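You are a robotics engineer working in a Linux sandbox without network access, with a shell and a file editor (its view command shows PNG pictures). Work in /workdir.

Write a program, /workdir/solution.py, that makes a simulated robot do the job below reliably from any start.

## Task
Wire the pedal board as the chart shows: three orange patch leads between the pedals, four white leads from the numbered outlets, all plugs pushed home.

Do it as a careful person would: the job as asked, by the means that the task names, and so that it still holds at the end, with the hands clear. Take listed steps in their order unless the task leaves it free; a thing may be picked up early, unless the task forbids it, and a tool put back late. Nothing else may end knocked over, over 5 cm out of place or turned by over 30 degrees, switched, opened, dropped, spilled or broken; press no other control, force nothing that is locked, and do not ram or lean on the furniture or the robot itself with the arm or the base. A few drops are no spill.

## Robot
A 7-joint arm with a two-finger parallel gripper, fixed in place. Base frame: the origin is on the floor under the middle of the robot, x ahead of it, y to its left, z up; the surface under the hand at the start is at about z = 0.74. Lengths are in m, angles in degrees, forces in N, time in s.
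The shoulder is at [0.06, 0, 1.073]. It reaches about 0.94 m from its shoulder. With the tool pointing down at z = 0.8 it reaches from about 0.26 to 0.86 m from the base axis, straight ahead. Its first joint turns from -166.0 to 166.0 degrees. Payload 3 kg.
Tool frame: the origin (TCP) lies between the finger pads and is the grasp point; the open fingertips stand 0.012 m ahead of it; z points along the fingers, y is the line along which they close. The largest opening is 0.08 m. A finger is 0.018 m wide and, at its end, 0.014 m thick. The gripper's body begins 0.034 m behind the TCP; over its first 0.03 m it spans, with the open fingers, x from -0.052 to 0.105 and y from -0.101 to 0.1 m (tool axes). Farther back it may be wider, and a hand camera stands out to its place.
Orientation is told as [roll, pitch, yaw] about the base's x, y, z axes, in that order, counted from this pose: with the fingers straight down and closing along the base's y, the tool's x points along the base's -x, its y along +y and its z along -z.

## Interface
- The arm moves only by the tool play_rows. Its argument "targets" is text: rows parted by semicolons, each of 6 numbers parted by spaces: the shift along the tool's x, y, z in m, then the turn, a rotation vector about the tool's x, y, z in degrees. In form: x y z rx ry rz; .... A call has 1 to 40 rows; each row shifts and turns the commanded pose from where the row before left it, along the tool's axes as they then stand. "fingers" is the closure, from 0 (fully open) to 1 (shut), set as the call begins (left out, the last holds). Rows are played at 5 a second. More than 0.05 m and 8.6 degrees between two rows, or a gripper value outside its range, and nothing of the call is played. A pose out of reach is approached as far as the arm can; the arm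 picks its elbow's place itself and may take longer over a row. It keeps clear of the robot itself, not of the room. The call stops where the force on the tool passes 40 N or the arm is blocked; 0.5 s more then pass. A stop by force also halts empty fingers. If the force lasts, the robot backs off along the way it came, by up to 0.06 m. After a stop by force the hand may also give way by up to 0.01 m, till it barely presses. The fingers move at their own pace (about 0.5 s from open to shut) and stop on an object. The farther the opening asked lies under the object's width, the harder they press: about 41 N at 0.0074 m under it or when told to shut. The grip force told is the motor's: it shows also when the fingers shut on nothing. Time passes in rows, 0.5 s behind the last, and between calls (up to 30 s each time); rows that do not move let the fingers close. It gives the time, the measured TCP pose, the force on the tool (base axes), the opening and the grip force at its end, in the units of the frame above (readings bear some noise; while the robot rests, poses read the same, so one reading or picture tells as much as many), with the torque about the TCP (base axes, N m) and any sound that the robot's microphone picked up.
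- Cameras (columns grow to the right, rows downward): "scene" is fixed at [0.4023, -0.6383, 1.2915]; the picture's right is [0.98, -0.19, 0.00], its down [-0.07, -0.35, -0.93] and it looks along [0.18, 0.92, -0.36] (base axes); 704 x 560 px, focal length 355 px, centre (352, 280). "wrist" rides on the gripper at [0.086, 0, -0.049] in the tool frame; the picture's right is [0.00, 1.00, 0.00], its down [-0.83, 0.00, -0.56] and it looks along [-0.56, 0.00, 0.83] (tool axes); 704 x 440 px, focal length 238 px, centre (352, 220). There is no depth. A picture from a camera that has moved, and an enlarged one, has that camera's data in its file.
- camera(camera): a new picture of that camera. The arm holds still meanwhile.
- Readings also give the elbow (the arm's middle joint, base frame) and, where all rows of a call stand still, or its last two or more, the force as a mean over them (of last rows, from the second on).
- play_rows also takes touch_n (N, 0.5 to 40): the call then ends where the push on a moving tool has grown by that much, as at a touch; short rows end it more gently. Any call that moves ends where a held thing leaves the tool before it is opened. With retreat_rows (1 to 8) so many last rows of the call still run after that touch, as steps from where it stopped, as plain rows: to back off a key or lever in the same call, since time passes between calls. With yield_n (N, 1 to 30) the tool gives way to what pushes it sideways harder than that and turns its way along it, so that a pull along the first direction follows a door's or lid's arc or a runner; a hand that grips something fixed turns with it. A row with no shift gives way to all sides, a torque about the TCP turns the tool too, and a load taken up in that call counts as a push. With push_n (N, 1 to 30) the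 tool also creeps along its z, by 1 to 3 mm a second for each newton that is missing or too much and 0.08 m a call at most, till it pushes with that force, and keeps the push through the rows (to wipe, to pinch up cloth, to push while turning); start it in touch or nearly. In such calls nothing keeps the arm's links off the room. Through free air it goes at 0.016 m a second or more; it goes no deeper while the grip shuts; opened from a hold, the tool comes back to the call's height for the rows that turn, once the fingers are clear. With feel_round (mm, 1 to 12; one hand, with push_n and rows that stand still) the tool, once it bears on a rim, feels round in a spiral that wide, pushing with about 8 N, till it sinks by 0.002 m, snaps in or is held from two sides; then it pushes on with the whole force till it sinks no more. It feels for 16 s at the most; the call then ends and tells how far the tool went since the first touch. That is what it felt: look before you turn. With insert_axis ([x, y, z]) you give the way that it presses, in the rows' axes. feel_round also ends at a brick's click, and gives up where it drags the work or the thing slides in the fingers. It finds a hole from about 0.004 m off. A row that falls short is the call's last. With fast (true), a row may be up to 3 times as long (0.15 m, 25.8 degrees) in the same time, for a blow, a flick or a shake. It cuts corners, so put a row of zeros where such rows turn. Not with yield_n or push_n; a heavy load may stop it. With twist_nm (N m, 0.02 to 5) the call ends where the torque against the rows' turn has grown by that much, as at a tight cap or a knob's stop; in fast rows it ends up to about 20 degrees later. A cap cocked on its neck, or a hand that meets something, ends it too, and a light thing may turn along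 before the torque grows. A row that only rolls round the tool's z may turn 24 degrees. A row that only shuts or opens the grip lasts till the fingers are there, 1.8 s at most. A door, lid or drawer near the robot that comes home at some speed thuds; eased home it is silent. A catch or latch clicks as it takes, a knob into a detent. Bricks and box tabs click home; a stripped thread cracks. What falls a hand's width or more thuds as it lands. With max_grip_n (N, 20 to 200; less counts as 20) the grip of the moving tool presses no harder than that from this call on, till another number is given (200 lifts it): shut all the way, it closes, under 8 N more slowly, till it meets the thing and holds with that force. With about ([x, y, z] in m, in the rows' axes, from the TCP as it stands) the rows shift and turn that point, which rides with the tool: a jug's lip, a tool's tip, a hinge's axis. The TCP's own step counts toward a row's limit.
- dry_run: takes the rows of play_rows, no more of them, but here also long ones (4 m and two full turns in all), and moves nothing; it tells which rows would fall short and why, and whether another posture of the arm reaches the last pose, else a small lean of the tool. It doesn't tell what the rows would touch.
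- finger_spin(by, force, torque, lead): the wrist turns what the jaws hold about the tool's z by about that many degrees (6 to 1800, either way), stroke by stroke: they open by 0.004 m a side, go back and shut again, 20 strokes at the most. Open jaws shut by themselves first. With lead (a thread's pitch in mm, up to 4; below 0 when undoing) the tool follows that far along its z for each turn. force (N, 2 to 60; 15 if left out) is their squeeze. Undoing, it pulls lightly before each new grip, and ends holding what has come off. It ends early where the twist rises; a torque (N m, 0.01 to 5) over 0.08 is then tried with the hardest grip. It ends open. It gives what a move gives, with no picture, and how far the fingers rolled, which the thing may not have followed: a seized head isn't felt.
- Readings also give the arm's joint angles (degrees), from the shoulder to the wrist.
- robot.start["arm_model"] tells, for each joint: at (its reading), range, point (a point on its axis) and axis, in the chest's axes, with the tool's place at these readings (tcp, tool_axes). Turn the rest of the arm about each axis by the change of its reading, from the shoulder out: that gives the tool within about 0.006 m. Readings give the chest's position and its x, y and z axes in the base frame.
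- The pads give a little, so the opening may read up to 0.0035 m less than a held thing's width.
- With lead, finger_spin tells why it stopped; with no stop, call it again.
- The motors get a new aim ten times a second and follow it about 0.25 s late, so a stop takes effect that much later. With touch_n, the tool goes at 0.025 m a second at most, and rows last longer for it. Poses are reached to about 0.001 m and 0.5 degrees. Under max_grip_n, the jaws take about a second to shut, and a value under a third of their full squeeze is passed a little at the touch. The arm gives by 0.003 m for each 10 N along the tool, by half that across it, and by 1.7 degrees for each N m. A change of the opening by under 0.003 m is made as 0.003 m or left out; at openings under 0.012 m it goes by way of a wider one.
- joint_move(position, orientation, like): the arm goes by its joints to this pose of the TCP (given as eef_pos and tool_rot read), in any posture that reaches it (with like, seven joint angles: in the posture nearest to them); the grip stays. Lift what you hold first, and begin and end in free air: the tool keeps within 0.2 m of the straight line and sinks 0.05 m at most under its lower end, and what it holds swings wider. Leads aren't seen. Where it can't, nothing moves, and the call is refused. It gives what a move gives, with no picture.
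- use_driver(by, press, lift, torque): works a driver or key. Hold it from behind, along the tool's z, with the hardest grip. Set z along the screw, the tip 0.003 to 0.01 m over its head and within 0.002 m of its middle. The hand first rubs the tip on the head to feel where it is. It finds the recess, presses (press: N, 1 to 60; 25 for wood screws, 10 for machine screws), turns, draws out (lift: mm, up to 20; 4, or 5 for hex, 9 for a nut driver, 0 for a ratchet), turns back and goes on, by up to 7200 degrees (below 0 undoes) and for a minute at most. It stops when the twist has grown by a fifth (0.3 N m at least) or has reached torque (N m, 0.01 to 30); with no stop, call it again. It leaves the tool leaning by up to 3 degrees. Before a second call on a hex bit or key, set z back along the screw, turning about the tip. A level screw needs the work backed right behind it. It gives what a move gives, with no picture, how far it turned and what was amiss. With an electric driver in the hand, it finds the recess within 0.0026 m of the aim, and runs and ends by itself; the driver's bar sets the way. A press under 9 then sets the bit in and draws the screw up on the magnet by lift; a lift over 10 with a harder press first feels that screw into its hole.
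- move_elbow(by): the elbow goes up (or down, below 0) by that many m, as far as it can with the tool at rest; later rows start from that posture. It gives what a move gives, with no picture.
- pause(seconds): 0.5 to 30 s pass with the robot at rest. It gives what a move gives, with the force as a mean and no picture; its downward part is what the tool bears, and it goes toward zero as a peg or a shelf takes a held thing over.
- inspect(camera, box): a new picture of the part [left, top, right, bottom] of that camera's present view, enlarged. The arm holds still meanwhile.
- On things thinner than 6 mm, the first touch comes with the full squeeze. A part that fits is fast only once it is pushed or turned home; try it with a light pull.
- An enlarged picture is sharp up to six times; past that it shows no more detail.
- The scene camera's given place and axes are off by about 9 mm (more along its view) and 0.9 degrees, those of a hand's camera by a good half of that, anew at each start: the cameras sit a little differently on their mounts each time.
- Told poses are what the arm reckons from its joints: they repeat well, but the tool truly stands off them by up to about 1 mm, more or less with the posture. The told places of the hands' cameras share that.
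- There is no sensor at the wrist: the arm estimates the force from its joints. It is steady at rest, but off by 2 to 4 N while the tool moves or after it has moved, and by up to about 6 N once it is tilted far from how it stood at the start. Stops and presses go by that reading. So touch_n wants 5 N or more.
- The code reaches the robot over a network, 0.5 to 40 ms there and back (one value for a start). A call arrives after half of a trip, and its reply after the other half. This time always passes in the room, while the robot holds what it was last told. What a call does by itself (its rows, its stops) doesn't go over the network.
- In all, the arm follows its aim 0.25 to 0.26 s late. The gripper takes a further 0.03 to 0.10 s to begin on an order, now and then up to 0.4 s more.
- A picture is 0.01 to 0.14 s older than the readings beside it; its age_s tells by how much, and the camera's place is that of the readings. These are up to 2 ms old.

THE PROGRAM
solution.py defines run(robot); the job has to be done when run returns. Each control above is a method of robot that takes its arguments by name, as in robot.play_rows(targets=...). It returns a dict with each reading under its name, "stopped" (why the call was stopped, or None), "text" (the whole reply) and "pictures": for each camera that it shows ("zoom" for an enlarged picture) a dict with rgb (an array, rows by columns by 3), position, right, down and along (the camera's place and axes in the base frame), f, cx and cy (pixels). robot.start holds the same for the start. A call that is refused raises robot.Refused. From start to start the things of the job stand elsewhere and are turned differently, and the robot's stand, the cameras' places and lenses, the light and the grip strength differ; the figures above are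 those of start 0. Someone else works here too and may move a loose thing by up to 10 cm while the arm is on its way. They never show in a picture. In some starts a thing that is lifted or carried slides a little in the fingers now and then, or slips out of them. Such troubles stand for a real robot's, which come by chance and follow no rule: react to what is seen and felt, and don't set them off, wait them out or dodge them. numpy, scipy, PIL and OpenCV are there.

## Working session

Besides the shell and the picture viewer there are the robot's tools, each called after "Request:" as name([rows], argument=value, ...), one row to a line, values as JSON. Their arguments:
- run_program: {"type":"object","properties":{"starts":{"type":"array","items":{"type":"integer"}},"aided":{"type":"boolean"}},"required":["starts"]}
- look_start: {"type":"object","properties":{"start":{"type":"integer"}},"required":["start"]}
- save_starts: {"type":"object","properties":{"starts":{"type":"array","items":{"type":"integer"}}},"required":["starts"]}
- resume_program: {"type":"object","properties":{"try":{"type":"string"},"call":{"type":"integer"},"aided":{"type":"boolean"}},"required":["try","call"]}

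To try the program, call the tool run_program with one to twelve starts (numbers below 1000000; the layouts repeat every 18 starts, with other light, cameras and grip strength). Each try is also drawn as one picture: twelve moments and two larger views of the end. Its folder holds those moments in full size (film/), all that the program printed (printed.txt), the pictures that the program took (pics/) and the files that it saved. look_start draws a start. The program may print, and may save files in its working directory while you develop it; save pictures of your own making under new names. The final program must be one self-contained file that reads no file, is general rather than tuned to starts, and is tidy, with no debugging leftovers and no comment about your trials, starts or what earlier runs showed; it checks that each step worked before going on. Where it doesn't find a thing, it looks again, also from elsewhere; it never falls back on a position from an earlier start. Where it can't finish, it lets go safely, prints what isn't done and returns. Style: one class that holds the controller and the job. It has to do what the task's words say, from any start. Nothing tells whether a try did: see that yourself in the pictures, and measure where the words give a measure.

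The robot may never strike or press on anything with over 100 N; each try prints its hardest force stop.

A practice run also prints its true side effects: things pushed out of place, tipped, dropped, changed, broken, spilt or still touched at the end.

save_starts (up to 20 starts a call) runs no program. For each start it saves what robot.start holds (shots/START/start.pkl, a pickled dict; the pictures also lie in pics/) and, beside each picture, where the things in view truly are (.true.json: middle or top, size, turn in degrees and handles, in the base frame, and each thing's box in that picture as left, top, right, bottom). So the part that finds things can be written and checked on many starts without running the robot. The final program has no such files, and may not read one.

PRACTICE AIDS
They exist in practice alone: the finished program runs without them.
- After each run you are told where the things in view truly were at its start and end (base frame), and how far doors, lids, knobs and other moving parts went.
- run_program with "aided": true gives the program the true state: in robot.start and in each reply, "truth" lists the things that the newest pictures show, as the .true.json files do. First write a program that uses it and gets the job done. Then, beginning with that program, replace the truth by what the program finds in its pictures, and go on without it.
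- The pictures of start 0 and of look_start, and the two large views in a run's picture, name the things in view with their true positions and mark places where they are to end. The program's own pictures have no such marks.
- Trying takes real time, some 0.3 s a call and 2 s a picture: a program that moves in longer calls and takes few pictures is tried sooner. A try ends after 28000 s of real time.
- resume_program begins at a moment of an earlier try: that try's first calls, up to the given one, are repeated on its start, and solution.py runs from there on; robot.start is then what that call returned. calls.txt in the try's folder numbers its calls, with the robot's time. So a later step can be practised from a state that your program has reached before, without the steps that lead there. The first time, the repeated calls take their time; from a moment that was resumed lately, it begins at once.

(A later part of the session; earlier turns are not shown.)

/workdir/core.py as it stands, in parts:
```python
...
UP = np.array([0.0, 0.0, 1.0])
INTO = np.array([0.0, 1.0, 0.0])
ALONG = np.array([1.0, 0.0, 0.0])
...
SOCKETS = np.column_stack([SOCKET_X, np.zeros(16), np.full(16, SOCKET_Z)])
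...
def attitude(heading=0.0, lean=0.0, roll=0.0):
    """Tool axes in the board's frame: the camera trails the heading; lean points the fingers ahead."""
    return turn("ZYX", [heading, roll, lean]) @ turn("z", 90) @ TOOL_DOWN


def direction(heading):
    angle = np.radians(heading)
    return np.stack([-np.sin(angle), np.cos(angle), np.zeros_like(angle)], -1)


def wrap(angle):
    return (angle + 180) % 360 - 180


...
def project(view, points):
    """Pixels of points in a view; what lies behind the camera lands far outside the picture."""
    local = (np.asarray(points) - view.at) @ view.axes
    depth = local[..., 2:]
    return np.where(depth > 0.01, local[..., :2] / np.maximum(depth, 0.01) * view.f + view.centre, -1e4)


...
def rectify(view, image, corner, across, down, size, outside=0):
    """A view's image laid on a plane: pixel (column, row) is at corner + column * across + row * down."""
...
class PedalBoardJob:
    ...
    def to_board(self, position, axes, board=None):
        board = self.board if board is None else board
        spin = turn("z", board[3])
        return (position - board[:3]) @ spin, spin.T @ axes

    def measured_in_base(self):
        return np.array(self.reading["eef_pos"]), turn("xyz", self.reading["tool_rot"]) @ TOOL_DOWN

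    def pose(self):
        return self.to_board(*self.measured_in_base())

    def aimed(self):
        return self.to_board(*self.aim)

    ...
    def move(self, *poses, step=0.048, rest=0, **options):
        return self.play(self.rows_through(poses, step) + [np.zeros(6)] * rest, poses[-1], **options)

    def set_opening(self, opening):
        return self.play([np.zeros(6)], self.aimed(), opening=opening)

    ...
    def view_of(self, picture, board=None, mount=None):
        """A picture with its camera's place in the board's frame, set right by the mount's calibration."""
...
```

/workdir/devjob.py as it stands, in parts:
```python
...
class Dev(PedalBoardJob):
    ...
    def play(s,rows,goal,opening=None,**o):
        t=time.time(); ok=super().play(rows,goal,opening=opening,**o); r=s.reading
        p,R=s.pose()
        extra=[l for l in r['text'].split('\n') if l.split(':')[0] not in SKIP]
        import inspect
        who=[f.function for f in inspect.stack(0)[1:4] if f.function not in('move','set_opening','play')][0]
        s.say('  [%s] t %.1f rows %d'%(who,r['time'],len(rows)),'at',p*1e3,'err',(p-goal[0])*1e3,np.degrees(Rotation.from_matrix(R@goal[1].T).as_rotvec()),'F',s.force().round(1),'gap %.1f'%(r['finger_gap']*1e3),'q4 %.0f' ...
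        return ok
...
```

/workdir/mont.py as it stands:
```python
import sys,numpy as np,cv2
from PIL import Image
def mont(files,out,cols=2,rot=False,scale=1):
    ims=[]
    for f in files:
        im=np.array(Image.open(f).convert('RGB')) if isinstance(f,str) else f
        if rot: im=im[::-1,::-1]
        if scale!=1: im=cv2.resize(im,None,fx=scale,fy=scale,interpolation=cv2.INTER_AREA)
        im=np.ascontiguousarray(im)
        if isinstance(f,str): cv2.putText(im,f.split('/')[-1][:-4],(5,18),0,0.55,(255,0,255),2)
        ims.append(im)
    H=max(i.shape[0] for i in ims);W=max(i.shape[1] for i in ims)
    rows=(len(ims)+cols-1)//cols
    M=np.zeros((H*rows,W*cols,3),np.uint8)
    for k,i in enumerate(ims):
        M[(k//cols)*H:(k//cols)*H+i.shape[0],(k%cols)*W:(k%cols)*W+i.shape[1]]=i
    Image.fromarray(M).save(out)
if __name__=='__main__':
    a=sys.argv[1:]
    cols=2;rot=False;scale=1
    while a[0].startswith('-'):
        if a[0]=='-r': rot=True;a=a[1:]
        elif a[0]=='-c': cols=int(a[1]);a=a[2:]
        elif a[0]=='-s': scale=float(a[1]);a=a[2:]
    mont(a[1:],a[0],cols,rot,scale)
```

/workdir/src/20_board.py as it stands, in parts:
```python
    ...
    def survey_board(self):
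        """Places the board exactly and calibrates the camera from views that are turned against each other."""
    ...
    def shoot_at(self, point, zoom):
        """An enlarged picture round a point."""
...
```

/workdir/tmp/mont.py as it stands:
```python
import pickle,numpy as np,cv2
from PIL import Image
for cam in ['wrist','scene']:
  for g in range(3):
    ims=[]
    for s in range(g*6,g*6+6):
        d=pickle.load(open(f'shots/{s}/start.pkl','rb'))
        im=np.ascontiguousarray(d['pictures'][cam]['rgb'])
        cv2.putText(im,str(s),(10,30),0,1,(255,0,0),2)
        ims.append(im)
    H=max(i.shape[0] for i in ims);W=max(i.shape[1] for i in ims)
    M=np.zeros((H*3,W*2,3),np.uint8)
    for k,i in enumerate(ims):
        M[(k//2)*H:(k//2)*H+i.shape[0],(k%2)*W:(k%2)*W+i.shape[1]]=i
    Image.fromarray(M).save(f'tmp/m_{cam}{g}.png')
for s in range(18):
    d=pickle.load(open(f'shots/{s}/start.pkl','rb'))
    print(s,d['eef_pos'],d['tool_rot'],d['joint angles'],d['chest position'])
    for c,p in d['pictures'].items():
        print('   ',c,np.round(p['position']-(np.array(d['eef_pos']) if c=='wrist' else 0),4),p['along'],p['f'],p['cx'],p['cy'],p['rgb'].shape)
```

```bash
cd /workdir; ls runs; cat runs/*_start14/log.txt | cut -c1-330; stat -c '%w %y %n' runs/00[6-9]*/log.txt
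```

```text
002_start1
003_start0
004_start0
005_start0
006_start10
006_start14
006_start6
006_start8
colours 0.77 [444. 684. 740. 316.] cpu 0.57
  [survey_board] t 2.6 rows 7 at [   0.49 -190.96  189.5 ] err [ 0.49 -0.96 -0.5 ] [-0.2   0.1   0.23] F [-1.2 -1.8  0.3] gap 80.0 q4 126   real 6/7
  shot 0 survey_board
colours 0.65 [379.5  651.76 740.   312.  ] cpu 0.18
sockets 0.71 [403.65 666.78 740.   313.8 ] cpu 0.42
adjust (10, np.float64(0.017589554920151847)) board [403.34 665.82 740.07 313.91] mount [-0.   -0.12  0.11] [ 0.01 -0.02 -0.02] cpu 0.17
  [survey_board] t 5.4 rows 7 at [ -69.83 -110.37  120.13] err [ 0.17 -0.37  0.13] [-0.06  0.26 -0.04] F [-2.1 -0.5  0.5] gap 80.0 q4 95   real 6/18
  shot 1 survey_board
adjust (19, np.float64(0.07191389155291383)) board [405.04 662.44 740.12 314.17] mount [-5.17 -1.23 -0.75] [-0.05  0.25 -0.21] cpu 0.29
  [survey_board] t 7.8 rows 8 at [  0.6  -90.28 170.08] err [ 0.6  -0.28  0.08] [0.   0.   0.03] F [ 1.   2.1 -1.7] gap 80.0 q4 81   real 5/26
  shot 2 survey_board
adjust (24, np.float64(0.08085681417430515)) board [406.15 662.62 739.57 314.02] mount [-3.58 -0.17  0.25] [ 0.13 -0.08 -0.09] cpu 0.41
  [survey_board] t 10.4 rows 8 at [  70.26 -110.65  120.33] err [ 0.26 -0.65  0.33] [-0.26  0.08  0.11] F [-0.1 -0.8 -1. ] gap 80.0 q4 119   real 5/34
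  shot 3 survey_board
adjust (33, np.float64(0.13670392933312767)) board [406.25 663.01 739.59 314.  ] mount [-3.24  0.14  0.25] [ 0.13 -0.09 -0.09] cpu 0.52
  [survey_board] t 12.9 rows 7 at [   0.51 -119.55  120.51] err [0.51 0.45 0.51] [0.1 0.1 0. ] F [-0.5  0.5 -0.4] gap 80.0 q4 108   real 5/43
  shot 4 survey_board
adjust (39, np.float64(0.1475252940767871)) board [406.21 663.03 739.57 314.01] mount [-3.32  0.28  0.23] [ 0.16 -0.07 -0.09] cpu 0.57
adjust (39, np.float64(0.1493095722631298)) board [406.21 663.02 739.58 314.  ] mount [-3.31  0.3   0.22] [ 0.16 -0.08 -0.09] cpu 0.46
  [run] t 15.4 rows 4 at [   0.15 -130.15  250.02] err [ 0.15 -0.15  0.02] [0.1  0.1  0.07] F [-1.6  1.2 -0.1] gap 80.0 q4 92   real 6/52
  shot 5 run
  shot 6 run
  shot 7 run
  [run] t 16.8 rows 4 at [  -0.21 -129.8   250.02] err [-0.21  0.2   0.02] [ 0.  -0.  -0.1] F [-1.3 -0.7  0.9] gap 12.2 q4 111   real 4/60
  shot 8 run
  shot 9 run
  [run] t 18.1 rows 3 at [   0.27 -100.09  170.52] err [ 0.27 -0.09  0.52] [-0.1   0.09  0.03] F [ 0.1 -0.8  0.6] gap 80.0 q4 118   real 3/67
  shot 10 run
0 0 would fall short: row 6 (row 6: the arm is stretched; short by 0.04 m and 3.0 degrees; no clear posture reaches the last pose from here)
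8 0 would fall short: row 6 (row 6: the arm is stretched; short by 0.019 m and 1.0 degrees; no clear posture reaches the last pose from here)
8 8 would fall short: row 6 (row 6: the arm is stretched; short by 0.004 m and 0.0 degrees; no clear posture reaches the last pose from here; it does with the tool turned by [30.0, -1.0, 0.0] degrees about the base axes)
15 10 every row is in reach
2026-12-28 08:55:10.861955470 +0000 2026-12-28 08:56:20.737957878 +0000 runs/006_start10/log.txt
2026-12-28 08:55:10.909955471 +0000 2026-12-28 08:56:22.514208997 +0000 runs/006_start14/log.txt
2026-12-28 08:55:10.865955470 +0000 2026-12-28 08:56:20.301957863 +0000 runs/006_start6/log.txt
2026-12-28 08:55:10.885955470 +0000 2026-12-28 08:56:23.119721973 +0000 runs/006_start8/log.txt
```

```bash
cd /workdir; cat > off.py <<'E'
import sys; sys.path.insert(0,'/workdir')
from devjob import *
from mont import mont
from PIL import Image
import glob,os
_start=pickle.load(open('/workdir/shots/0/start.pkl','rb'))
class Off(PedalBoardJob):
    def say(s,*a): print(*a)
def load(run,i,cls=Off):
    f=glob.glob(f'/workdir/runs/*{run}/s{i:03d}.pkl'); f.sort()
    rec=pickle.load(open(f[-1],'rb'))
    j=cls(Record(start=_start)); j.board=rec['board']; j.mount=rec['mount']; j.reading=rec['reading']; j.aim=j.measured_in_base()
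    j.__dict__.update(pickle.loads(rec['state']))
    j.who=rec['who']
    return j,j.view_of(rec['picture'])
def ortho(v,z=0.004,cell=0.001,box=(-.38,.38,-.38,0.0),im=None):
    return rectify(v,v.rgb if im is None else im,np.array([box[0],box[3],z]),cell*ALONG,-cell*INTO,(int((box[1]-box[0])/cell),int((box[3]-box[2])/cell)))
E
cat > tmp/t3.py <<'E'
import sys; sys.path.insert(0,'/workdir')
from off import *
ims=[]
for s in (14,8,10,6):
    j,v=load(f'006_start{s}',5); ims.append(ortho(v))
    A=[ortho(load(f'006_start{s}',i)[1]) for i in (6,7)]; ims.append(np.hstack([A[0][:,:380],A[1][:,380:]]))
mont(ims,'/workdir/tmp/b.png',2)
ims=[]
for s in (14,8,10):
    for i in (5,9,10): ims.append(load(f'006_start{s}',i)[1].rgb)
mont(ims,'/workdir/tmp/a.png',3,rot=True,scale=0.66)
E
cd tmp; python3 t3.py
```

```text
(no output)
```

View /workdir/tmp/b.png

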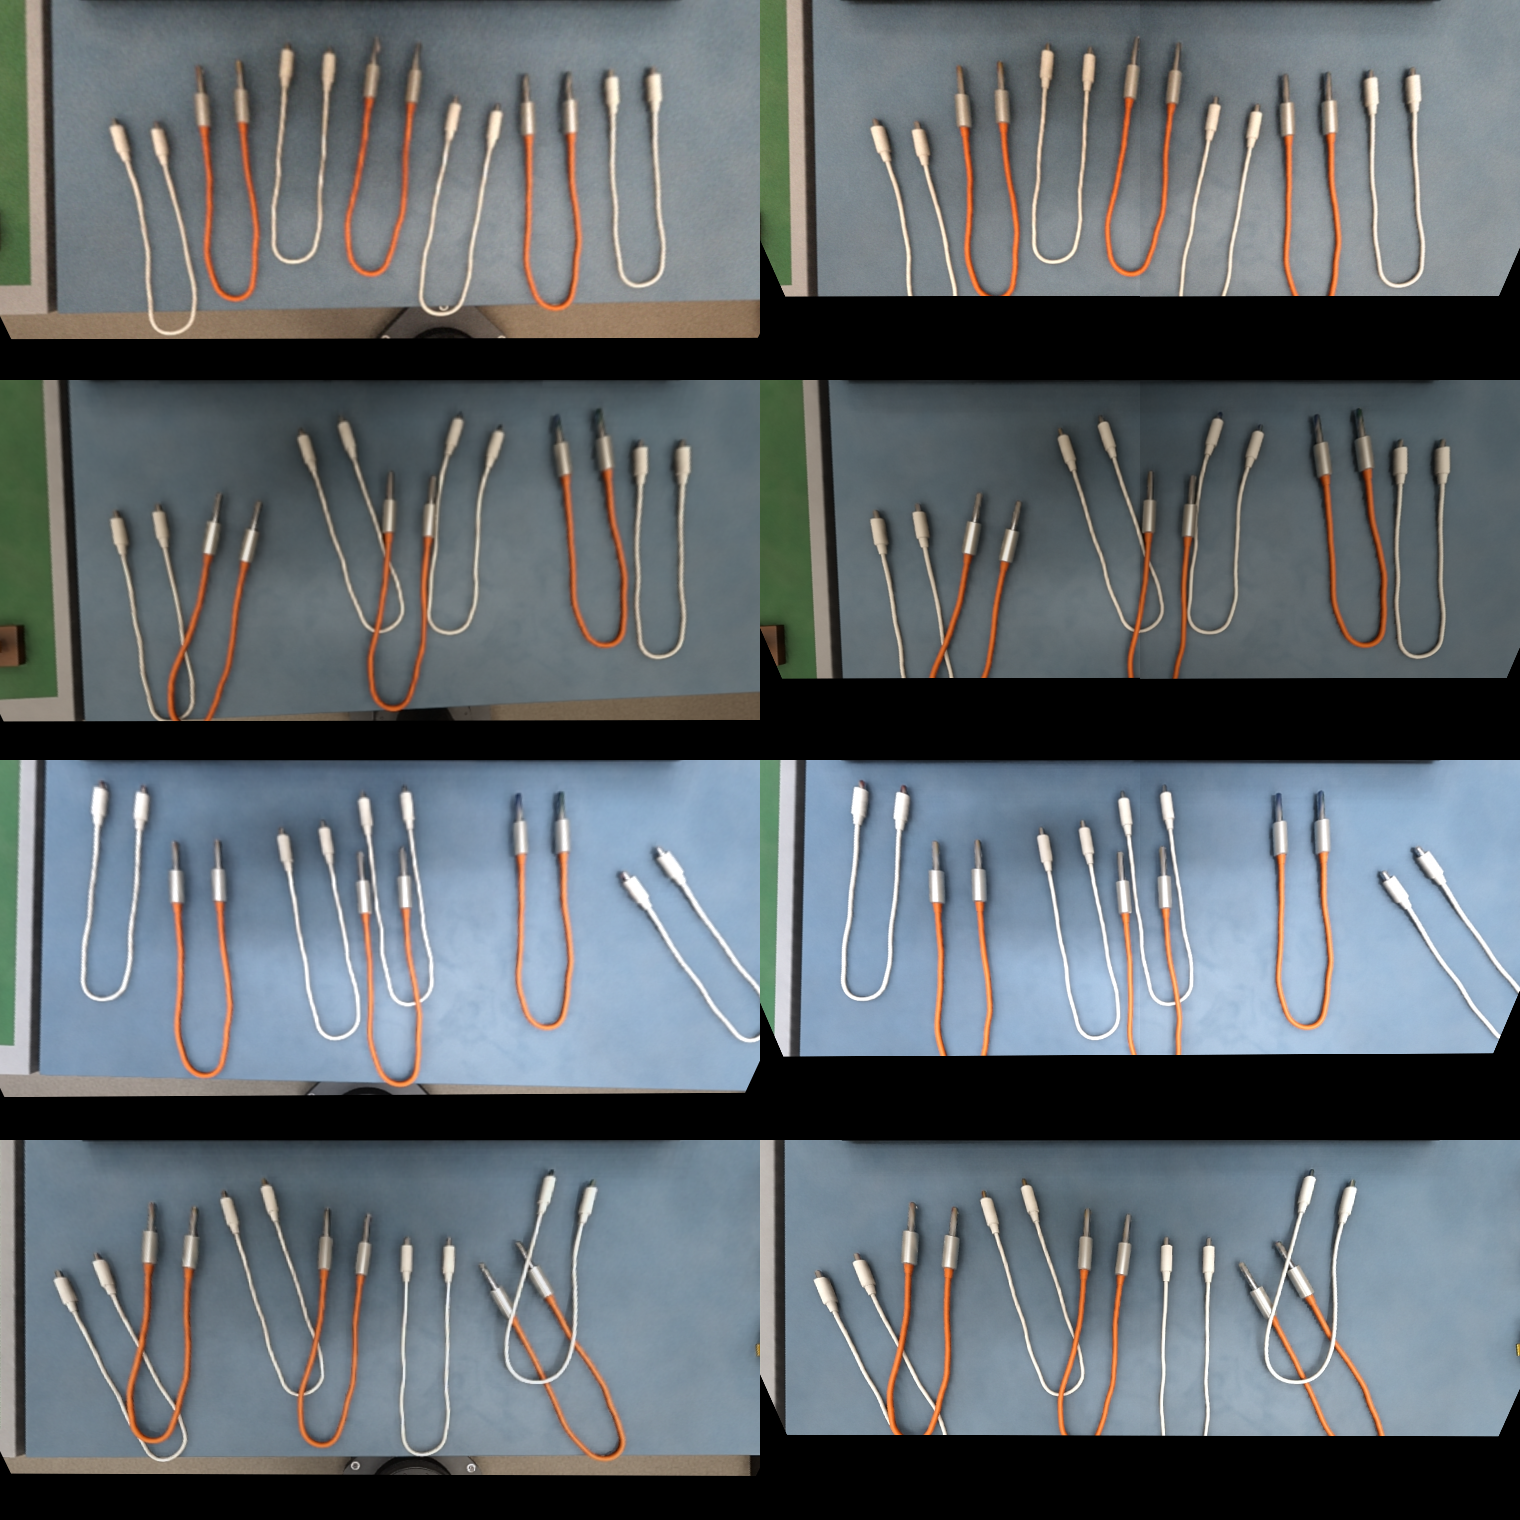

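View /workdir/tmp/a.png

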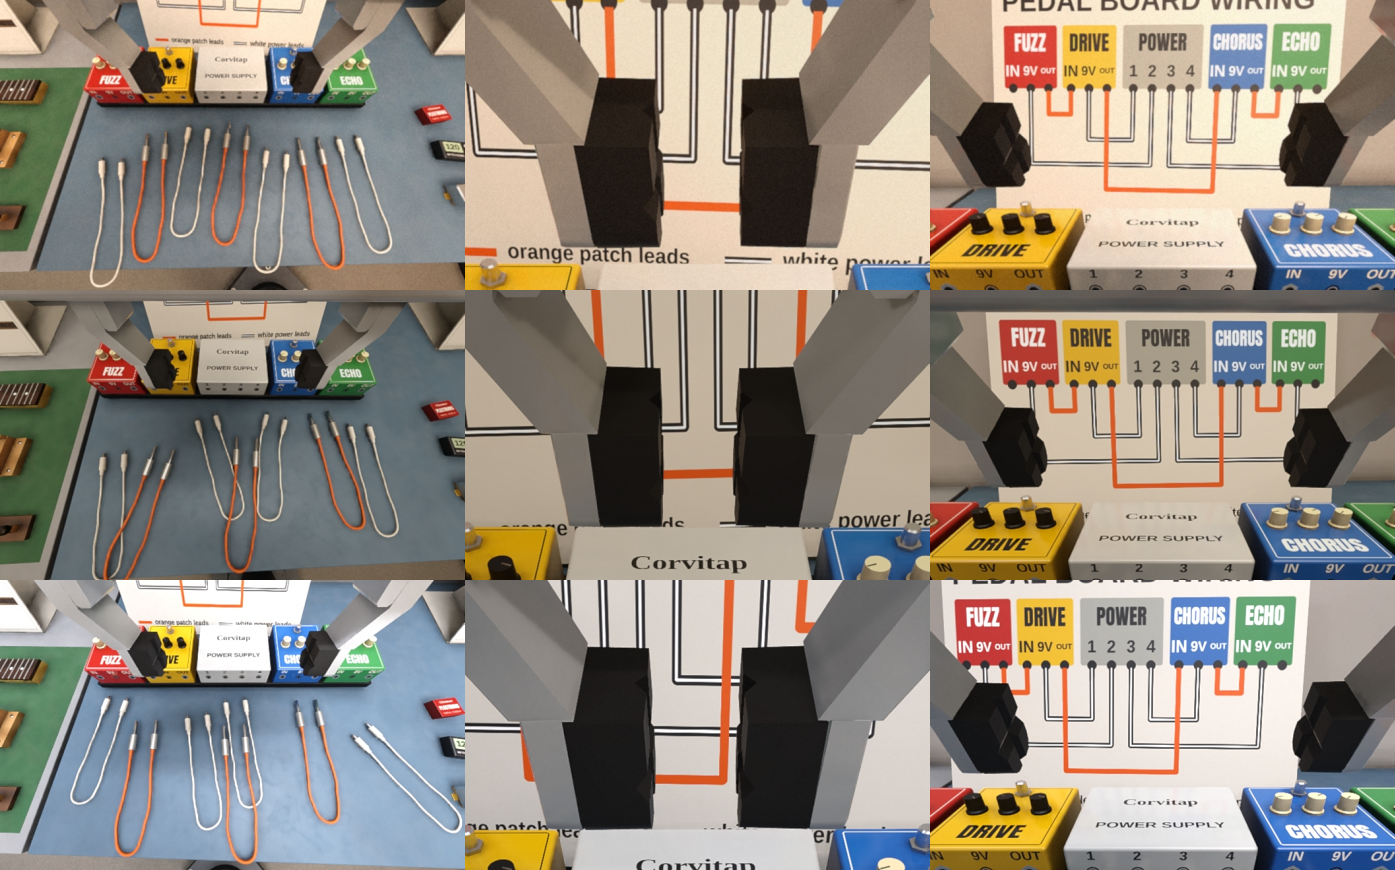

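```bash
cd /workdir; cat > solution.py <<'E'
import sys; sys.path.insert(0,'/workdir')
from devjob import *
G=dict(patch=(0.0065,0.046,0.0105),power=(0.0055,0.02275,0.0))
def true_plug(j,k):
    t=[t for t in j.robot.start['truth'] if 'plug' in t['name']][k]
    kind=t['name'].split()[0]; h=wrap(t['yaw']-90-90-j.board[3])
    if abs(h)>90: h=wrap(h+180)
    p=j.to_board(np.array(t['centre']),np.eye(3))[0]-direction(h)*G[kind][2]; p[2]=G[kind][0]
    return kind,p,h
def grab(j,k,lean=0):
    kind,p,h=true_plug(j,k); r,tip,_=G[kind]; R=attitude(h,lean)
    z=0.0012+0.012*np.cos(np.radians(lean))+0.009*abs(np.sin(np.radians(lean)))
    g=p-direction(h)*(0.002+(z-r)*np.tan(np.radians(lean))); g[2]=z
    j.move((g+0.05*UP,R),opening=2*r+0.008); j.shoot_at(p,2.5)
    j.move((g,R)); j.shoot_at(p,3); q=j.pose()
    j.set_opening(0); j.shoot_at(p+direction(h)*0.005,4)
    held=(p+direction(h)*tip-q[0])@q[1]; held[1]=0
    j.move((g+0.03*UP,R))
    return kind,held
def probe(j,kind,held,k,lean,tests,roll=0):
    for dx,dz,dl,dh in tests:
        R=attitude(dh,lean+dl,roll); S=SOCKETS[k]+[dx/1e3,0,dz/1e3]-R@held
        j.move((S-0.006*INTO,R))
        j.say('TEST',dx,dz,dl,dh)
        j.move((S+(0.014 if kind=='patch' else 0.005)*INTO,R),touch_n=9)
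        p,Q=j.pose(); j.say('    tip',(p+Q@held-SOCKETS[k])*1e3)
        j.shoot_at(p,4)
def front(j,held,k,lean,roll=0):
    R=attitude(0,lean,roll); S=SOCKETS[k]-R@held
    j.move((S-0.025*INTO,R),rest=1); j.shoot_at(S-0.005*INTO-0.004*UP,4); j.shoot_at(SOCKETS[k],6)
def home(j,kind,held,k,lean,roll=0):
    R=attitude(0,lean,roll); S=SOCKETS[k]-R@held; d=0.03 if kind=='patch' else 0.0095
    j.move((S-0.006*INTO,R)); j.move((S+(d+0.006)*INTO,R),touch_n=30)
    p,Q=j.pose(); j.say('    tip',(p+Q@held-SOCKETS[k])*1e3)
    j.move((S+d*INTO,R)); j.set_opening(0.019); j.shoot_at(p,3); j.move((j.aimed()[0]+0.05*UP,R)); j.shoot_at(SOCKETS[k],3)
def run(robot):
    j=Dev(robot); x=robot.start['eef_pos'][0]
    j.survey_board()
    if abs(x-0.1201)<1e-3:
        kind,held=grab(j,6); front(j,held,5,0)
        probe(j,kind,held,5,0,[(1,0,0,0),(-1.5,0,0,0),(2,0,0,0),(0,1,0,0),(0,-1.5,0,0),(0,2,0,0),(-3,0,0,0)]); home(j,kind,held,5,0)
    elif abs(x-0.0978)<1e-3:
        kind,held=grab(j,0,17); front(j,held,1,17,10)
        probe(j,kind,held,1,17,[(0,0,0,0),(1,0,0,0),(0,-1,0,0),(0,1.5,0,0),(-2,0,0,0)],10); home(j,kind,held,1,17,10)
    elif abs(x-0.058)<1e-3:
        kind,held=grab(j,3); front(j,held,3,0)
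        probe(j,kind,held,3,0,[(0,0,3,0),(0,0,-3,0),(0,0,6,0),(0,0,0,4),(0,0,-8,0)]); home(j,kind,held,3,0)
    elif abs(x-0.2583)<1e-3:
        kind,held=grab(j,4); front(j,held,4,0)
        probe(j,kind,held,4,0,[(1,0,0,0),(-1.5,0,0,0),(0,1,0,0),(0,-1.5,0,0),(0,0,5,0),(0,2.5,0,0)])
        R=attitude(); rr=j.play([np.zeros(6)]*3,j.aimed(),push_n=20,feel_round=5,insert_axis=[-1,0,0]); p,Q=j.pose(); j.say('    tip',(p+Q@held-SOCKETS[4])*1e3); j.shoot_at(p,4)
    else:
        c=j.view_of(robot.start['pictures']['scene']); out=[]
        for h in (0,-90):
            p=np.array([c.at[0],c.at[1],0])+[0.22,0.0,0.2]; p[1]=-0.16
            d=p-c.at; head=np.degrees(np.arctan2(-d[0],d[1])); el=np.degrees(np.arctan2(-d[2],np.hypot(d[0],d[1])))
            R=attitude(head+90,0,-el*0.6) if h==0 else attitude(head,-el*0.5)
            j.say(head,el); j.move((p,R),rest=2,opening=0.02)
            m=project(c,p-R[:,2]*0.06); box=np.r_[m-[100,80],m+[100,80]].clip(0,[704,560,704,560]).astype(int).tolist()
            out.append((j.view_of(robot.inspect(camera='scene',box=box)['pictures']['zoom']),j.pose()))
        pickle.dump(out,open('hand.pkl','wb'))
        j.move((np.array([0.36,-0.08,0.1]),attitude())); j.move((np.array([0.36,-0.08,0.02]),attitude()))
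        for z in (0.014,0.013,0.012,0.011,0.010,0.009): j.move((np.array([0.36,-0.08,z]),attitude()),rest=2)
        j.move((np.array([0.36,-0.08,0.1]),attitude()))
E
```

```text
(no output)
```

Request:
run_program(starts=[0,14,8,10,9], aided=true)

```text
start 0: the program ran to its end; ended at 41 s after 48 calls; force stops 0; side effects: none; picture: runs/007_start0/film.png
truly, at the start (base frame, m): power lead middle [0.075, 0.468, 0.742]; power plug middle [0.14, 0.562, 0.745], turned 135.0 degrees; power plug middle [0.169, 0.532, 0.745], turned 135.0 degrees; patch lead middle [0.136, 0.497, 0.744]; patch plug middle [0.216, 0.591, 0.746], turned 131.0 degrees; patch plug middle [0.242, 0.56, 0.746], turned 129.0 degrees; power lead middle [0.201, 0.424, 0.742]; power plug middle [0.269, 0.52, 0.745], turned 142.0 degrees; power plug middle [0.287, 0.49, 0.745], turned 136.0 degrees; patch lead middle [0.269, 0.395, 0.743]; patch plug middle [0.353, 0.485, 0.746], turned 128.0 degrees; patch plug middle [0.379, 0.452, 0.746], turned 126.0 degrees; power lead middle [0.34, 0.313, 0.742]; power plug middle [0.405, 0.407, 0.745], turned 134.0 degrees; power plug middle [0.435, 0.377, 0.745], turned 134.0 degrees; patch lead middle [0.431, 0.245, 0.743]
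truly, at the end (base frame, m): power lead middle [0.075, 0.468, 0.742]; power plug middle [0.14, 0.562, 0.745], turned 135.0 degrees; power plug middle [0.169, 0.532, 0.745], turned 135.0 degrees; patch lead middle [0.136, 0.497, 0.744]; patch plug middle [0.216, 0.591, 0.746], turned 131.0 degrees; patch plug middle [0.242, 0.56, 0.746], turned 129.0 degrees; power lead middle [0.201, 0.424, 0.742]; power plug middle [0.269, 0.52, 0.745], turned 142.0 degrees; power plug middle [0.287, 0.49, 0.745], turned 137.0 degrees; patch lead middle [0.264, 0.47, 0.759]; patch plug middle [0.359, 0.574, 0.784], turned 139.0 degrees; patch plug middle [0.384, 0.448, 0.746], turned 103.0 degrees; power lead middle [0.34, 0.313, 0.742]; power plug middle [0.405, 0.407, 0.745], turned 134.0 degrees; power plug middle [0.435, 0.377, 0.745], turned 134.0 degrees; patch lead middle [0.431, 0.245, 0.743]

start 14: the program ran to its end; ended at 33 s after 42 calls; force stops 0; side effects: none; picture: runs/007_start14/film.png
truly, at the start (base frame, m): power lead middle [0.076, 0.646, 0.742]; power plug middle [0.128, 0.753, 0.745], turned 150.0 degrees; power plug middle [0.153, 0.722, 0.745], turned 145.0 degrees; patch lead middle [0.145, 0.618, 0.743]; patch plug middle [0.212, 0.72, 0.746], turned 139.0 degrees; patch plug middle [0.242, 0.695, 0.746], turned 137.0 degrees; power lead middle [0.222, 0.598, 0.742]; power plug middle [0.296, 0.685, 0.745], turned 129.0 degrees; power plug middle [0.322, 0.653, 0.745], turned 129.0 degrees; patch lead middle [0.264, 0.529, 0.743]; patch plug middle [0.349, 0.618, 0.746], turned 127.0 degrees; patch plug middle [0.375, 0.584, 0.746], turned 127.0 degrees; power lead middle [0.29, 0.45, 0.742]; power plug middle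 [0.372, 0.53, 0.745], turned 123.0 degrees; power plug middle [0.395, 0.495, 0.745], turned 123.0 degrees; patch lead middle [0.361, 0.38, 0.743]
truly, at the end (base frame, m): power lead middle [0.126, 0.737, 0.742]; power plug middle [0.216, 0.812, 0.745], turned 120.0 degrees; power plug middle [0.238, 0.758, 0.745], turned 115.0 degrees; patch lead middle [0.145, 0.618, 0.743]; patch plug middle [0.212, 0.72, 0.746], turned 139.0 degrees; patch plug middle [0.242, 0.695, 0.746], turned 137.0 degrees; power lead middle [0.222, 0.598, 0.742]; power plug middle [0.296, 0.685, 0.745], turned 129.0 degrees; power plug middle [0.322, 0.653, 0.745], turned 129.0 degrees; patch lead middle [0.264, 0.529, 0.743]; patch plug middle [0.349, 0.618, 0.746], turned 127.0 degrees; patch plug middle [0.375, 0.584, 0.746], turned 127.0 degrees; power lead middle [0.29, 0.45, 0.742]; power plug middle [0.372, 0.53, 0.745], turned 123.0 degrees; power plug middle [0.395, 0.495, 0.745], turned 123.0 degrees; patch lead middle [0.361, 0.38, 0.743]

start 8: the program ran to its end; ended at 37 s after 42 calls; force stops 0; side effects: none; picture: runs/007_start8/film.png
truly, at the start (base frame, m): power lead middle [0.035, 0.504, 0.742]; power plug middle [0.089, 0.605, 0.745], turned 142.0 degrees; power plug middle [0.121, 0.579, 0.745], turned 142.0 degrees; patch lead middle [0.059, 0.462, 0.745]; patch plug middle [0.155, 0.538, 0.746], turned 121.0 degrees; patch plug middle [0.174, 0.505, 0.746], turned 119.0 degrees; power lead middle [0.237, 0.415, 0.742]; power plug middle [0.275, 0.522, 0.745], turned 150.0 degrees; power plug middle [0.311, 0.502, 0.745], turned 150.0 degrees; patch lead middle [0.203, 0.333, 0.744]; patch plug middle [0.288, 0.423,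 0.746], turned 130.0 degrees; patch plug middle [0.312, 0.391, 0.746], turned 127.0 degrees; power lead middle [0.3, 0.345, 0.742]; power plug middle [0.385, 0.425, 0.745], turned 115.0 degrees; power plug middle [0.403, 0.387, 0.745], turned 115.0 degrees; patch lead middle [0.382, 0.228, 0.743]
truly, at the end (base frame, m): power lead middle [0.035, 0.504, 0.742]; power plug middle [0.089, 0.605, 0.745], turned 142.0 degrees; power plug middle [0.121, 0.579, 0.745], turned 142.0 degrees; patch lead middle [0.159, 0.542, 0.753]; patch plug middle [0.214, 0.638, 0.746], turned 133.0 degrees; patch plug middle [0.255, 0.629, 0.784], turned 133.0 degrees; power lead middle [0.237, 0.415, 0.742]; power plug middle [0.275, 0.522, 0.745], turned 150.0 degrees; power plug middle [0.311, 0.502, 0.745], turned 150.0 degrees; patch lead middle [0.203, 0.333, 0.744]; patch plug middle [0.288, 0.423, 0.746], turned 130.0 degrees; power lead middle [0.3, 0.345, 0.742]; power plug middle [0.385, 0.425, 0.745], turned 115.0 degrees; power plug middle [0.403, 0.387, 0.745], turned 115.0 degrees; patch lead middle [0.382, 0.228, 0.743]; patch plug middle [0.444, 0.335, 0.746], turned 140.0 degrees

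start 10: the program ran to its end; ended at 40 s after 40 calls; force stops 0; side effects: pb power3 a is still touched; picture: runs/007_start10/film.png
truly, at the start (base frame, m): power lead middle [0.26, 0.603, 0.742]; power plug middle [0.333, 0.691, 0.745], turned 129.0 degrees; power plug middle [0.36, 0.659, 0.745], turned 129.0 degrees; patch lead middle [0.271, 0.48, 0.743]; patch plug middle [0.338, 0.584, 0.746], turned 138.0 degrees; patch plug middle [0.369, 0.556, 0.746], turned 138.0 degrees; power lead middle [0.39, 0.425, 0.742]; power plug middle [0.434, 0.53, 0.745], turned 146.0 degrees; power plug middle [0.469, 0.507, 0.745], turned 146.0 degrees; patch lead middle [0.404, 0.342, 0.744]; patch plug middle [0.464, 0.449, 0.746], turned 141.0 degrees; patch plug middle [0.497, 0.424, 0.746], turned 139.0 degrees; power lead middle [0.469, 0.397, 0.742]; power plug middle [0.517, 0.501, 0.745], turned 144.0 degrees; power plug middle [0.551, 0.476, 0.745], turned 144.0 degrees; patch lead middle [0.553, 0.278, 0.743]
truly, at the end (base frame, m): power lead middle [0.26, 0.603, 0.742]; power plug middle [0.333, 0.691, 0.745], turned 129.0 degrees; power plug middle [0.36, 0.659, 0.745], turned 129.0 degrees; patch plug middle [0.338, 0.584, 0.746], turned 138.0 degrees; patch plug middle [0.369, 0.556, 0.746], turned 138.0 degrees; power lead middle [0.376, 0.511, 0.757]; power plug middle [0.458, 0.608, 0.786], turned 135.0 degrees; power plug middle [0.49, 0.512, 0.745], turned 114.0 degrees; patch lead middle [0.404, 0.342, 0.744]; patch plug middle [0.464, 0.449, 0.746], turned 141.0 degrees; power lead middle [0.469, 0.397, 0.742]; power plug middle [0.517, 0.501, 0.745], turned 144.0 degrees; power plug middle [0.551, 0.476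, 0.745], turned 144.0 degrees; patch lead middle [0.553, 0.278, 0.743]; patch plug middle [0.617, 0.383, 0.746], turned 139.0 degrees; patch plug middle [0.649, 0.355, 0.746], turned 139.0 degrees

start 9: the program ran to its end; ended at 27 s after 21 calls; force stops 0; side effects: none; picture: runs/007_start9/film.png
truly, at the start (base frame, m): power lead middle [0.217, 0.674, 0.742]; power plug middle [0.303, 0.749, 0.745], turned 120.0 degrees; power plug middle [0.324, 0.713, 0.745], turned 120.0 degrees; patch lead middle [0.165, 0.572, 0.743]; patch plug middle [0.261, 0.65, 0.746], turned 119.0 degrees; patch plug middle [0.281, 0.613, 0.746], turned 119.0 degrees; power lead middle [0.342, 0.518, 0.742]; power plug middle [0.366, 0.63, 0.745], turned 158.0 degrees; power plug middle [0.402, 0.615, 0.745], turned 155.0 degrees; patch lead middle [0.362, 0.505, 0.746]; patch plug middle [0.448, 0.594, 0.747], turned 127.0 degrees; patch plug middle [0.474, 0.559, 0.746], turned 125.0 degrees; power lead middle [0.429, 0.369, 0.743]; power plug middle [0.458, 0.482, 0.745], turned 156.0 degrees; power plug middle [0.478, 0.467, 0.746], turned 165.0 degrees; patch lead middle [0.478, 0.389, 0.745]
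truly, at the end (base frame, m): power lead middle [0.217, 0.674, 0.742]; power plug middle [0.303, 0.749, 0.745], turned 120.0 degrees; power plug middle [0.324, 0.713, 0.745], turned 120.0 degrees; patch lead middle [0.165, 0.572, 0.743]; patch plug middle [0.261, 0.65, 0.746], turned 119.0 degrees; patch plug middle [0.281, 0.613, 0.746], turned 119.0 degrees; power lead middle [0.342, 0.518, 0.742]; power plug middle [0.366, 0.63, 0.745], turned 158.0 degrees; power plug middle [0.402, 0.615, 0.745], turned 155.0 degrees; patch lead middle [0.362, 0.505, 0.746]; patch plug middle [0.448, 0.594, 0.747], turned 127.0 degrees; patch plug middle [0.474, 0.559, 0.746], turned 125.0 degrees; power lead middle [0.429, 0.369, 0.743]; power plug middle [0.458, 0.482, 0.745], turned 156.0 degrees; power plug middle [0.478, 0.467, 0.746], turned 165.0 degrees; patch lead middle [0.478, 0.389, 0.745]
```

```bash
cd /workdir; for s in 0 14 8 10; do echo == $s; grep -v -e survey -e adjust -e colours -e sockets -e shot runs/007_start$s/log.txt | awk '/TEST/{t=$0;getline;l=$0;getline; sub(/.* F /,"F ",l); sub(/gap.*}/,"",l); print t,$0,substr(l,1,90);next} /home|feel/{print substr($0,1,420)} /tip/{print}'; done; grep '\[run\]' runs/007_start9/log.txt | cut -c1-160
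```

```text
== 0
TEST 1 0 0 0     tip [-0.48 13.25  0.2 ] F [-2.9 -4.1  4. ]   real 15/112
TEST -1.5 0 0 0     tip [-1.1  12.74 -0.3 ] F [-0.4 -2.3  0.9]  ["stopped in row 1: the force on the tool changed by as much as was as
TEST 2 0 0 0     tip [-0.6  12.37  0.22] F [-4.5 -3.8  2.3]  ["stopped in row 1: the force on the tool changed by as much as was as
TEST 0 1 0 0     tip [-0.28 12.68  0.98] F [-5.  -4.5  0.7]   real 15/193
TEST 0 -1.5 0 0     tip [ 2.17  1.15 -1.82] F [-0.3  0.1  3.3]  ["stopped in row 1: the force on the tool changed by as much as was as
TEST 0 2 0 0     tip [-0.68 12.26  2.02] F [-2.9 -3.7  0.6]   real 15/240
TEST -3 0 0 0     tip [-1.9   3.66  0.4 ] F [1.1 0.7 1. ]  ["stopped in row 1: the force on the tool changed by as much as was asked
  [home] t 35.7 rows 1 at [-99.95 -54.2   49.96] err [-0.95 -0.34  0.2 ] [-0.1   0.3   0.67] F [-0.8  0.4  1.3] gap 11.2 q4 115   real 8/274
  [home] t 37.9 rows 1 at [-99.64 -17.02  51.26] err [-0.64 -5.16  1.5 ] [-0.7   0.2   0.47] F [  1.  -18.5   9.2] gap 10.9 q4 106 {'touch_n': 30}  real 27/301
    tip [-1.06 30.75  0.92]
  [home] t 38.6 rows 1 at [-99.62 -16.74  51.26] err [-0.62  1.12  1.5 ] [-0.3   0.3   0.37] F [-0.7  1.5  2.8] gap 10.9 q4 106   real 6/308
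  [home] t 39.6 rows 1 at [-99.88 -17.5   49.66] err [-0.88  0.36 -0.1 ] [0.1  0.5  0.37] F [ 0.7 -1.6  0.3] gap 19.0 q4 107   real 4/312
  [home] t 40.5 rows 2 at [-99.97 -17.71  99.66] err [-0.97  0.15 -0.1 ] [0.1  0.5  0.37] F [-0.6  1.3  1.5] gap 19.0 q4 108   real 2/317
== 14
TEST 0 0 0 0     tip [0.34 4.39 0.04] F [ 1.4 -4.  -0.5]   real 8/112
TEST 1 0 0 0     tip [ 0.62  3.92 -0.1 ] F [-1.4 -2.8  1.4]   real 8/129
TEST 0 -1 0 0     tip [ 0.42  3.77 -1.11] F [-0.4 -4.3  2.2]   real 8/145
TEST 0 1.5 0 0     tip [0.26 4.74 1.34] F [-1.3 -1.2  0.9]  ['heard: thud', 'stopped in row 1: the held thing left the tool; the c
TEST -2 0 0 0     tip [-1.86  4.71 -0.26] F [1.1 0.4 0.2]   real 6/175
  [home] t 29.0 rows 1 at [-237.31  -34.53   52.44] err [ 0.89 -0.3  -0.94] [-0.13  0.06  0.16] F [ 0.1 -1.1  0.2] gap 0.0 q4 64   real 2/180
  [home] t 30.4 rows 1 at [-238.55  -12.35   53.34] err [-0.34  0.38 -0.04] [-0.13  0.15  0.18] F [-0.1  0.5 -1.1] gap 0.0 q4 53 {'touch_n': 30}  real 4/184
    tip [-0.46 15.85 -0.1 ]
  [home] t 31.1 rows 1 at [-237.44  -18.69   53.24] err [ 0.76  0.04 -0.14] [-0.13  0.06  0.16] F [ 0.6  0.4 -0.8] gap 0.0 q4 56   real 2/186
  [home] t 32.1 rows 1 at [-237.52  -18.62   53.44] err [0.69 0.1  0.06] [-0.13  0.06  0.16] F [-0.2  0.5 -0.9] gap 19.1 q4 56   real 3/188
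  [home] t 33.0 rows 2 at [-237.3   -18.97  102.34] err [ 0.91 -0.25 -1.04] [-0.13  0.06  0.16] F [-1.3 -2.2 -1.7] gap 19.1 q4 60   real 3/194
== 8
TEST 0 0 3 0     tip [-0.77  9.33  0.66] F [-0.5 -1.7  0.1]  ["stopped in row 1: the force on the tool changed by as much as was as
TEST 0 0 -3 0     tip [-0.66 11.   -0.53] F [-1.8 -1.1 -1. ]  ["stopped in row 1: the force on the tool changed by as much as was as
TEST 0 0 6 0     tip [-0.54  6.92  0.19] F [-1.1 -2.1  0.1]  ["stopped in row 1: the force on the tool changed by as much as was as
TEST 0 0 0 4     tip [-1.13  9.15 -0.55] F [-2.9 -2.4 -0.2]  ["stopped in row 1: the force on the tool changed by as much as was as
TEST 0 0 -8 0     tip [0.32 2.06 0.11] F [-2.5 -1.3  1. ]  ["stopped in row 1: the force on the tool changed by as much as was as
  [home] t 31.3 rows 1 at [-162.96  -52.74   50.67] err [2.04 0.8  0.78] [ 0.1   0.1  -0.37] F [-0.6 -1.1 -0.1] gap 11.2 q4 110   real 7/177
  [home] t 33.5 rows 1 at [-165.82  -19.6    48.87] err [-0.82 -8.06 -1.02] [-0.8  -0.    0.03] F [ -2.9 -19.8   2.1] gap 11.2 q4 101 {'touch_n': 30}  real 21/198
    tip [-0.84 27.84 -1.68]
  [home] t 34.2 rows 1 at [-165.82  -19.6    48.87] err [-0.82 -2.06 -1.02] [-0.5   0.1  -0.07] F [-7.  -3.9 -3.2] gap 11.2 q4 102   real 5/203
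  [home] t 35.5 rows 1 at [-165.82  -19.6    48.87] err [-0.82 -2.06 -1.02] [-0.5   0.2  -0.07] F [-0.2 -1.   0.1] gap 19.2 q4 102   real 6/209
  [home] t 36.7 rows 2 at [-162.55  -16.75  101.17] err [2.45 0.78 1.28] [ 0.    0.3  -0.57] F [-0.2  0.5 -0.5] gap 19.2 q4 103   real 3/213
== 10
TEST 1 0 0 0     tip [ 0.35  3.66 -0.06] F [-0.7 -5.8  1.3]   real 9/99
TEST -1.5 0 0 0     tip [ 0.06  3.79 -0.03] F [ 2.8 -5.4  1.5]   real 10/118
TEST 0 1 0 0     tip [-0.    3.49  0.23] F [ 3.  -7.  -0.4]   real 9/136
TEST 0 -1.5 0 0     tip [ 0.07  3.59 -1.09] F [ 3.1 -5.4  2. ]   real 10/153
TEST 0 0 5 0     tip [-0.13  3.61 -0.21] F [ 3.  -6.1  1.7]   real 10/171
TEST 0 2.5 0 0     tip [-0.08  3.76  1.59] F [ 2.9 -5.3 -1.8]   real 10/190
  [run] t 39.5 rows 3 at [-132.34  -17.23   53.46] err [-0.34  2.35 -0.79] [-1.3  -0.49 -0.89] F [ 1.6 -2.2 -2.1] gap 9.7 q4 79 {'push_n': 20, 'feel_round': 5, 'insert_axis': [-1, 0, 0]} ['the tool went since the first touch: [0.0017, 0.0022, 0.0]', 'stopped in row 3: it sank and bears again, or is held from two sides; the commanded pose is now the measured one'] real 72/265
    tip [0.12 7.14 1.16]
  [run] t 10.0 rows 7 at [   3.83 -159.7   200.  ] err [ 0.23  0.3  -0.  ] [-0.1  -0.16 -0.01] F [-1.1 -0.5  0.2] gap 20.2 q4 110   real 6/40
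  [run] t 13.6 rows 15 at [   3.54 -159.71  200.  ] err [-0.06  0.29 -0.  ] [-0.09  0.09 -0.16] F [-0.6  0.3 -0.4] gap 20.2 q4 121   real 8/51
  [run] t 16.4 rows 11 at [360.11 -79.83 100.2 ] err [0.11 0.17 0.2 ] [-0.1  0.1  0.3] F [-1.   0.2  0.5] gap 20.2 q4 96   real 7/62
  [run] t 18.0 rows 2 at [359.55 -79.85  19.9 ] err [-0.45  0.15 -0.1 ] [0. 0. 0.] F [-0.1 -0.4  0.6] gap 20.2 q4 94   real 4/66
  [run] t 19.9 rows 3 at [360.28 -80.53  13.7 ] err [ 0.28 -0.53 -0.3 ] [0. 0. 0.] F [-1.7  1.4  0.9] gap 20.2 q4 94   real 4/71
  [run] t 21.1 rows 3 at [360.28 -80.53  13.8 ] err [ 0.28 -0.53  0.8 ] [0. 0. 0.] F [-1.6  1.4  0.9] gap 20.2 q4 94   real 4/74
  [run] t 22.2 rows 3 at [360.34 -80.18  12.5 ] err [ 0.34 -0.18  0.5 ] [0. 0. 0.] F [-0.9  0.8  0.7] gap 20.2 q4 94   real 3/78
  [run] t 23.3 rows 3 at [360.34 -80.18  12.5 ] err [ 0.34 -0.18  1.5 ] [0. 0. 0.] F [-1.2 -0.1  2.7] gap 20.2 q4 94   real 4/81
  [run] t 24.5 rows 3 at [360.34 -80.18  12.5 ] err [ 0.34 -0.18  2.5 ] [0. 0. 0.] F [-1.5 -1.   4.8] gap 20.2 q4 94   real 4/85
  [run] t 25.6 rows 3 at [360.34 -80.18  12.5 ] err [ 0.34 -0.18  3.5 ] [0. 0. 0.] F [-1.8 -2.   6.8] gap 20.2 q4 94   real 4/89
  [run] t 26.5 rows 2 at [359.62 -80.06  99.5 ] err [-0.38 -0.06 -0.5 ] [0. 0. 0.] F [-1.5 -0.2 -0.2] gap 20.2 q4 97   real 3/93
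```

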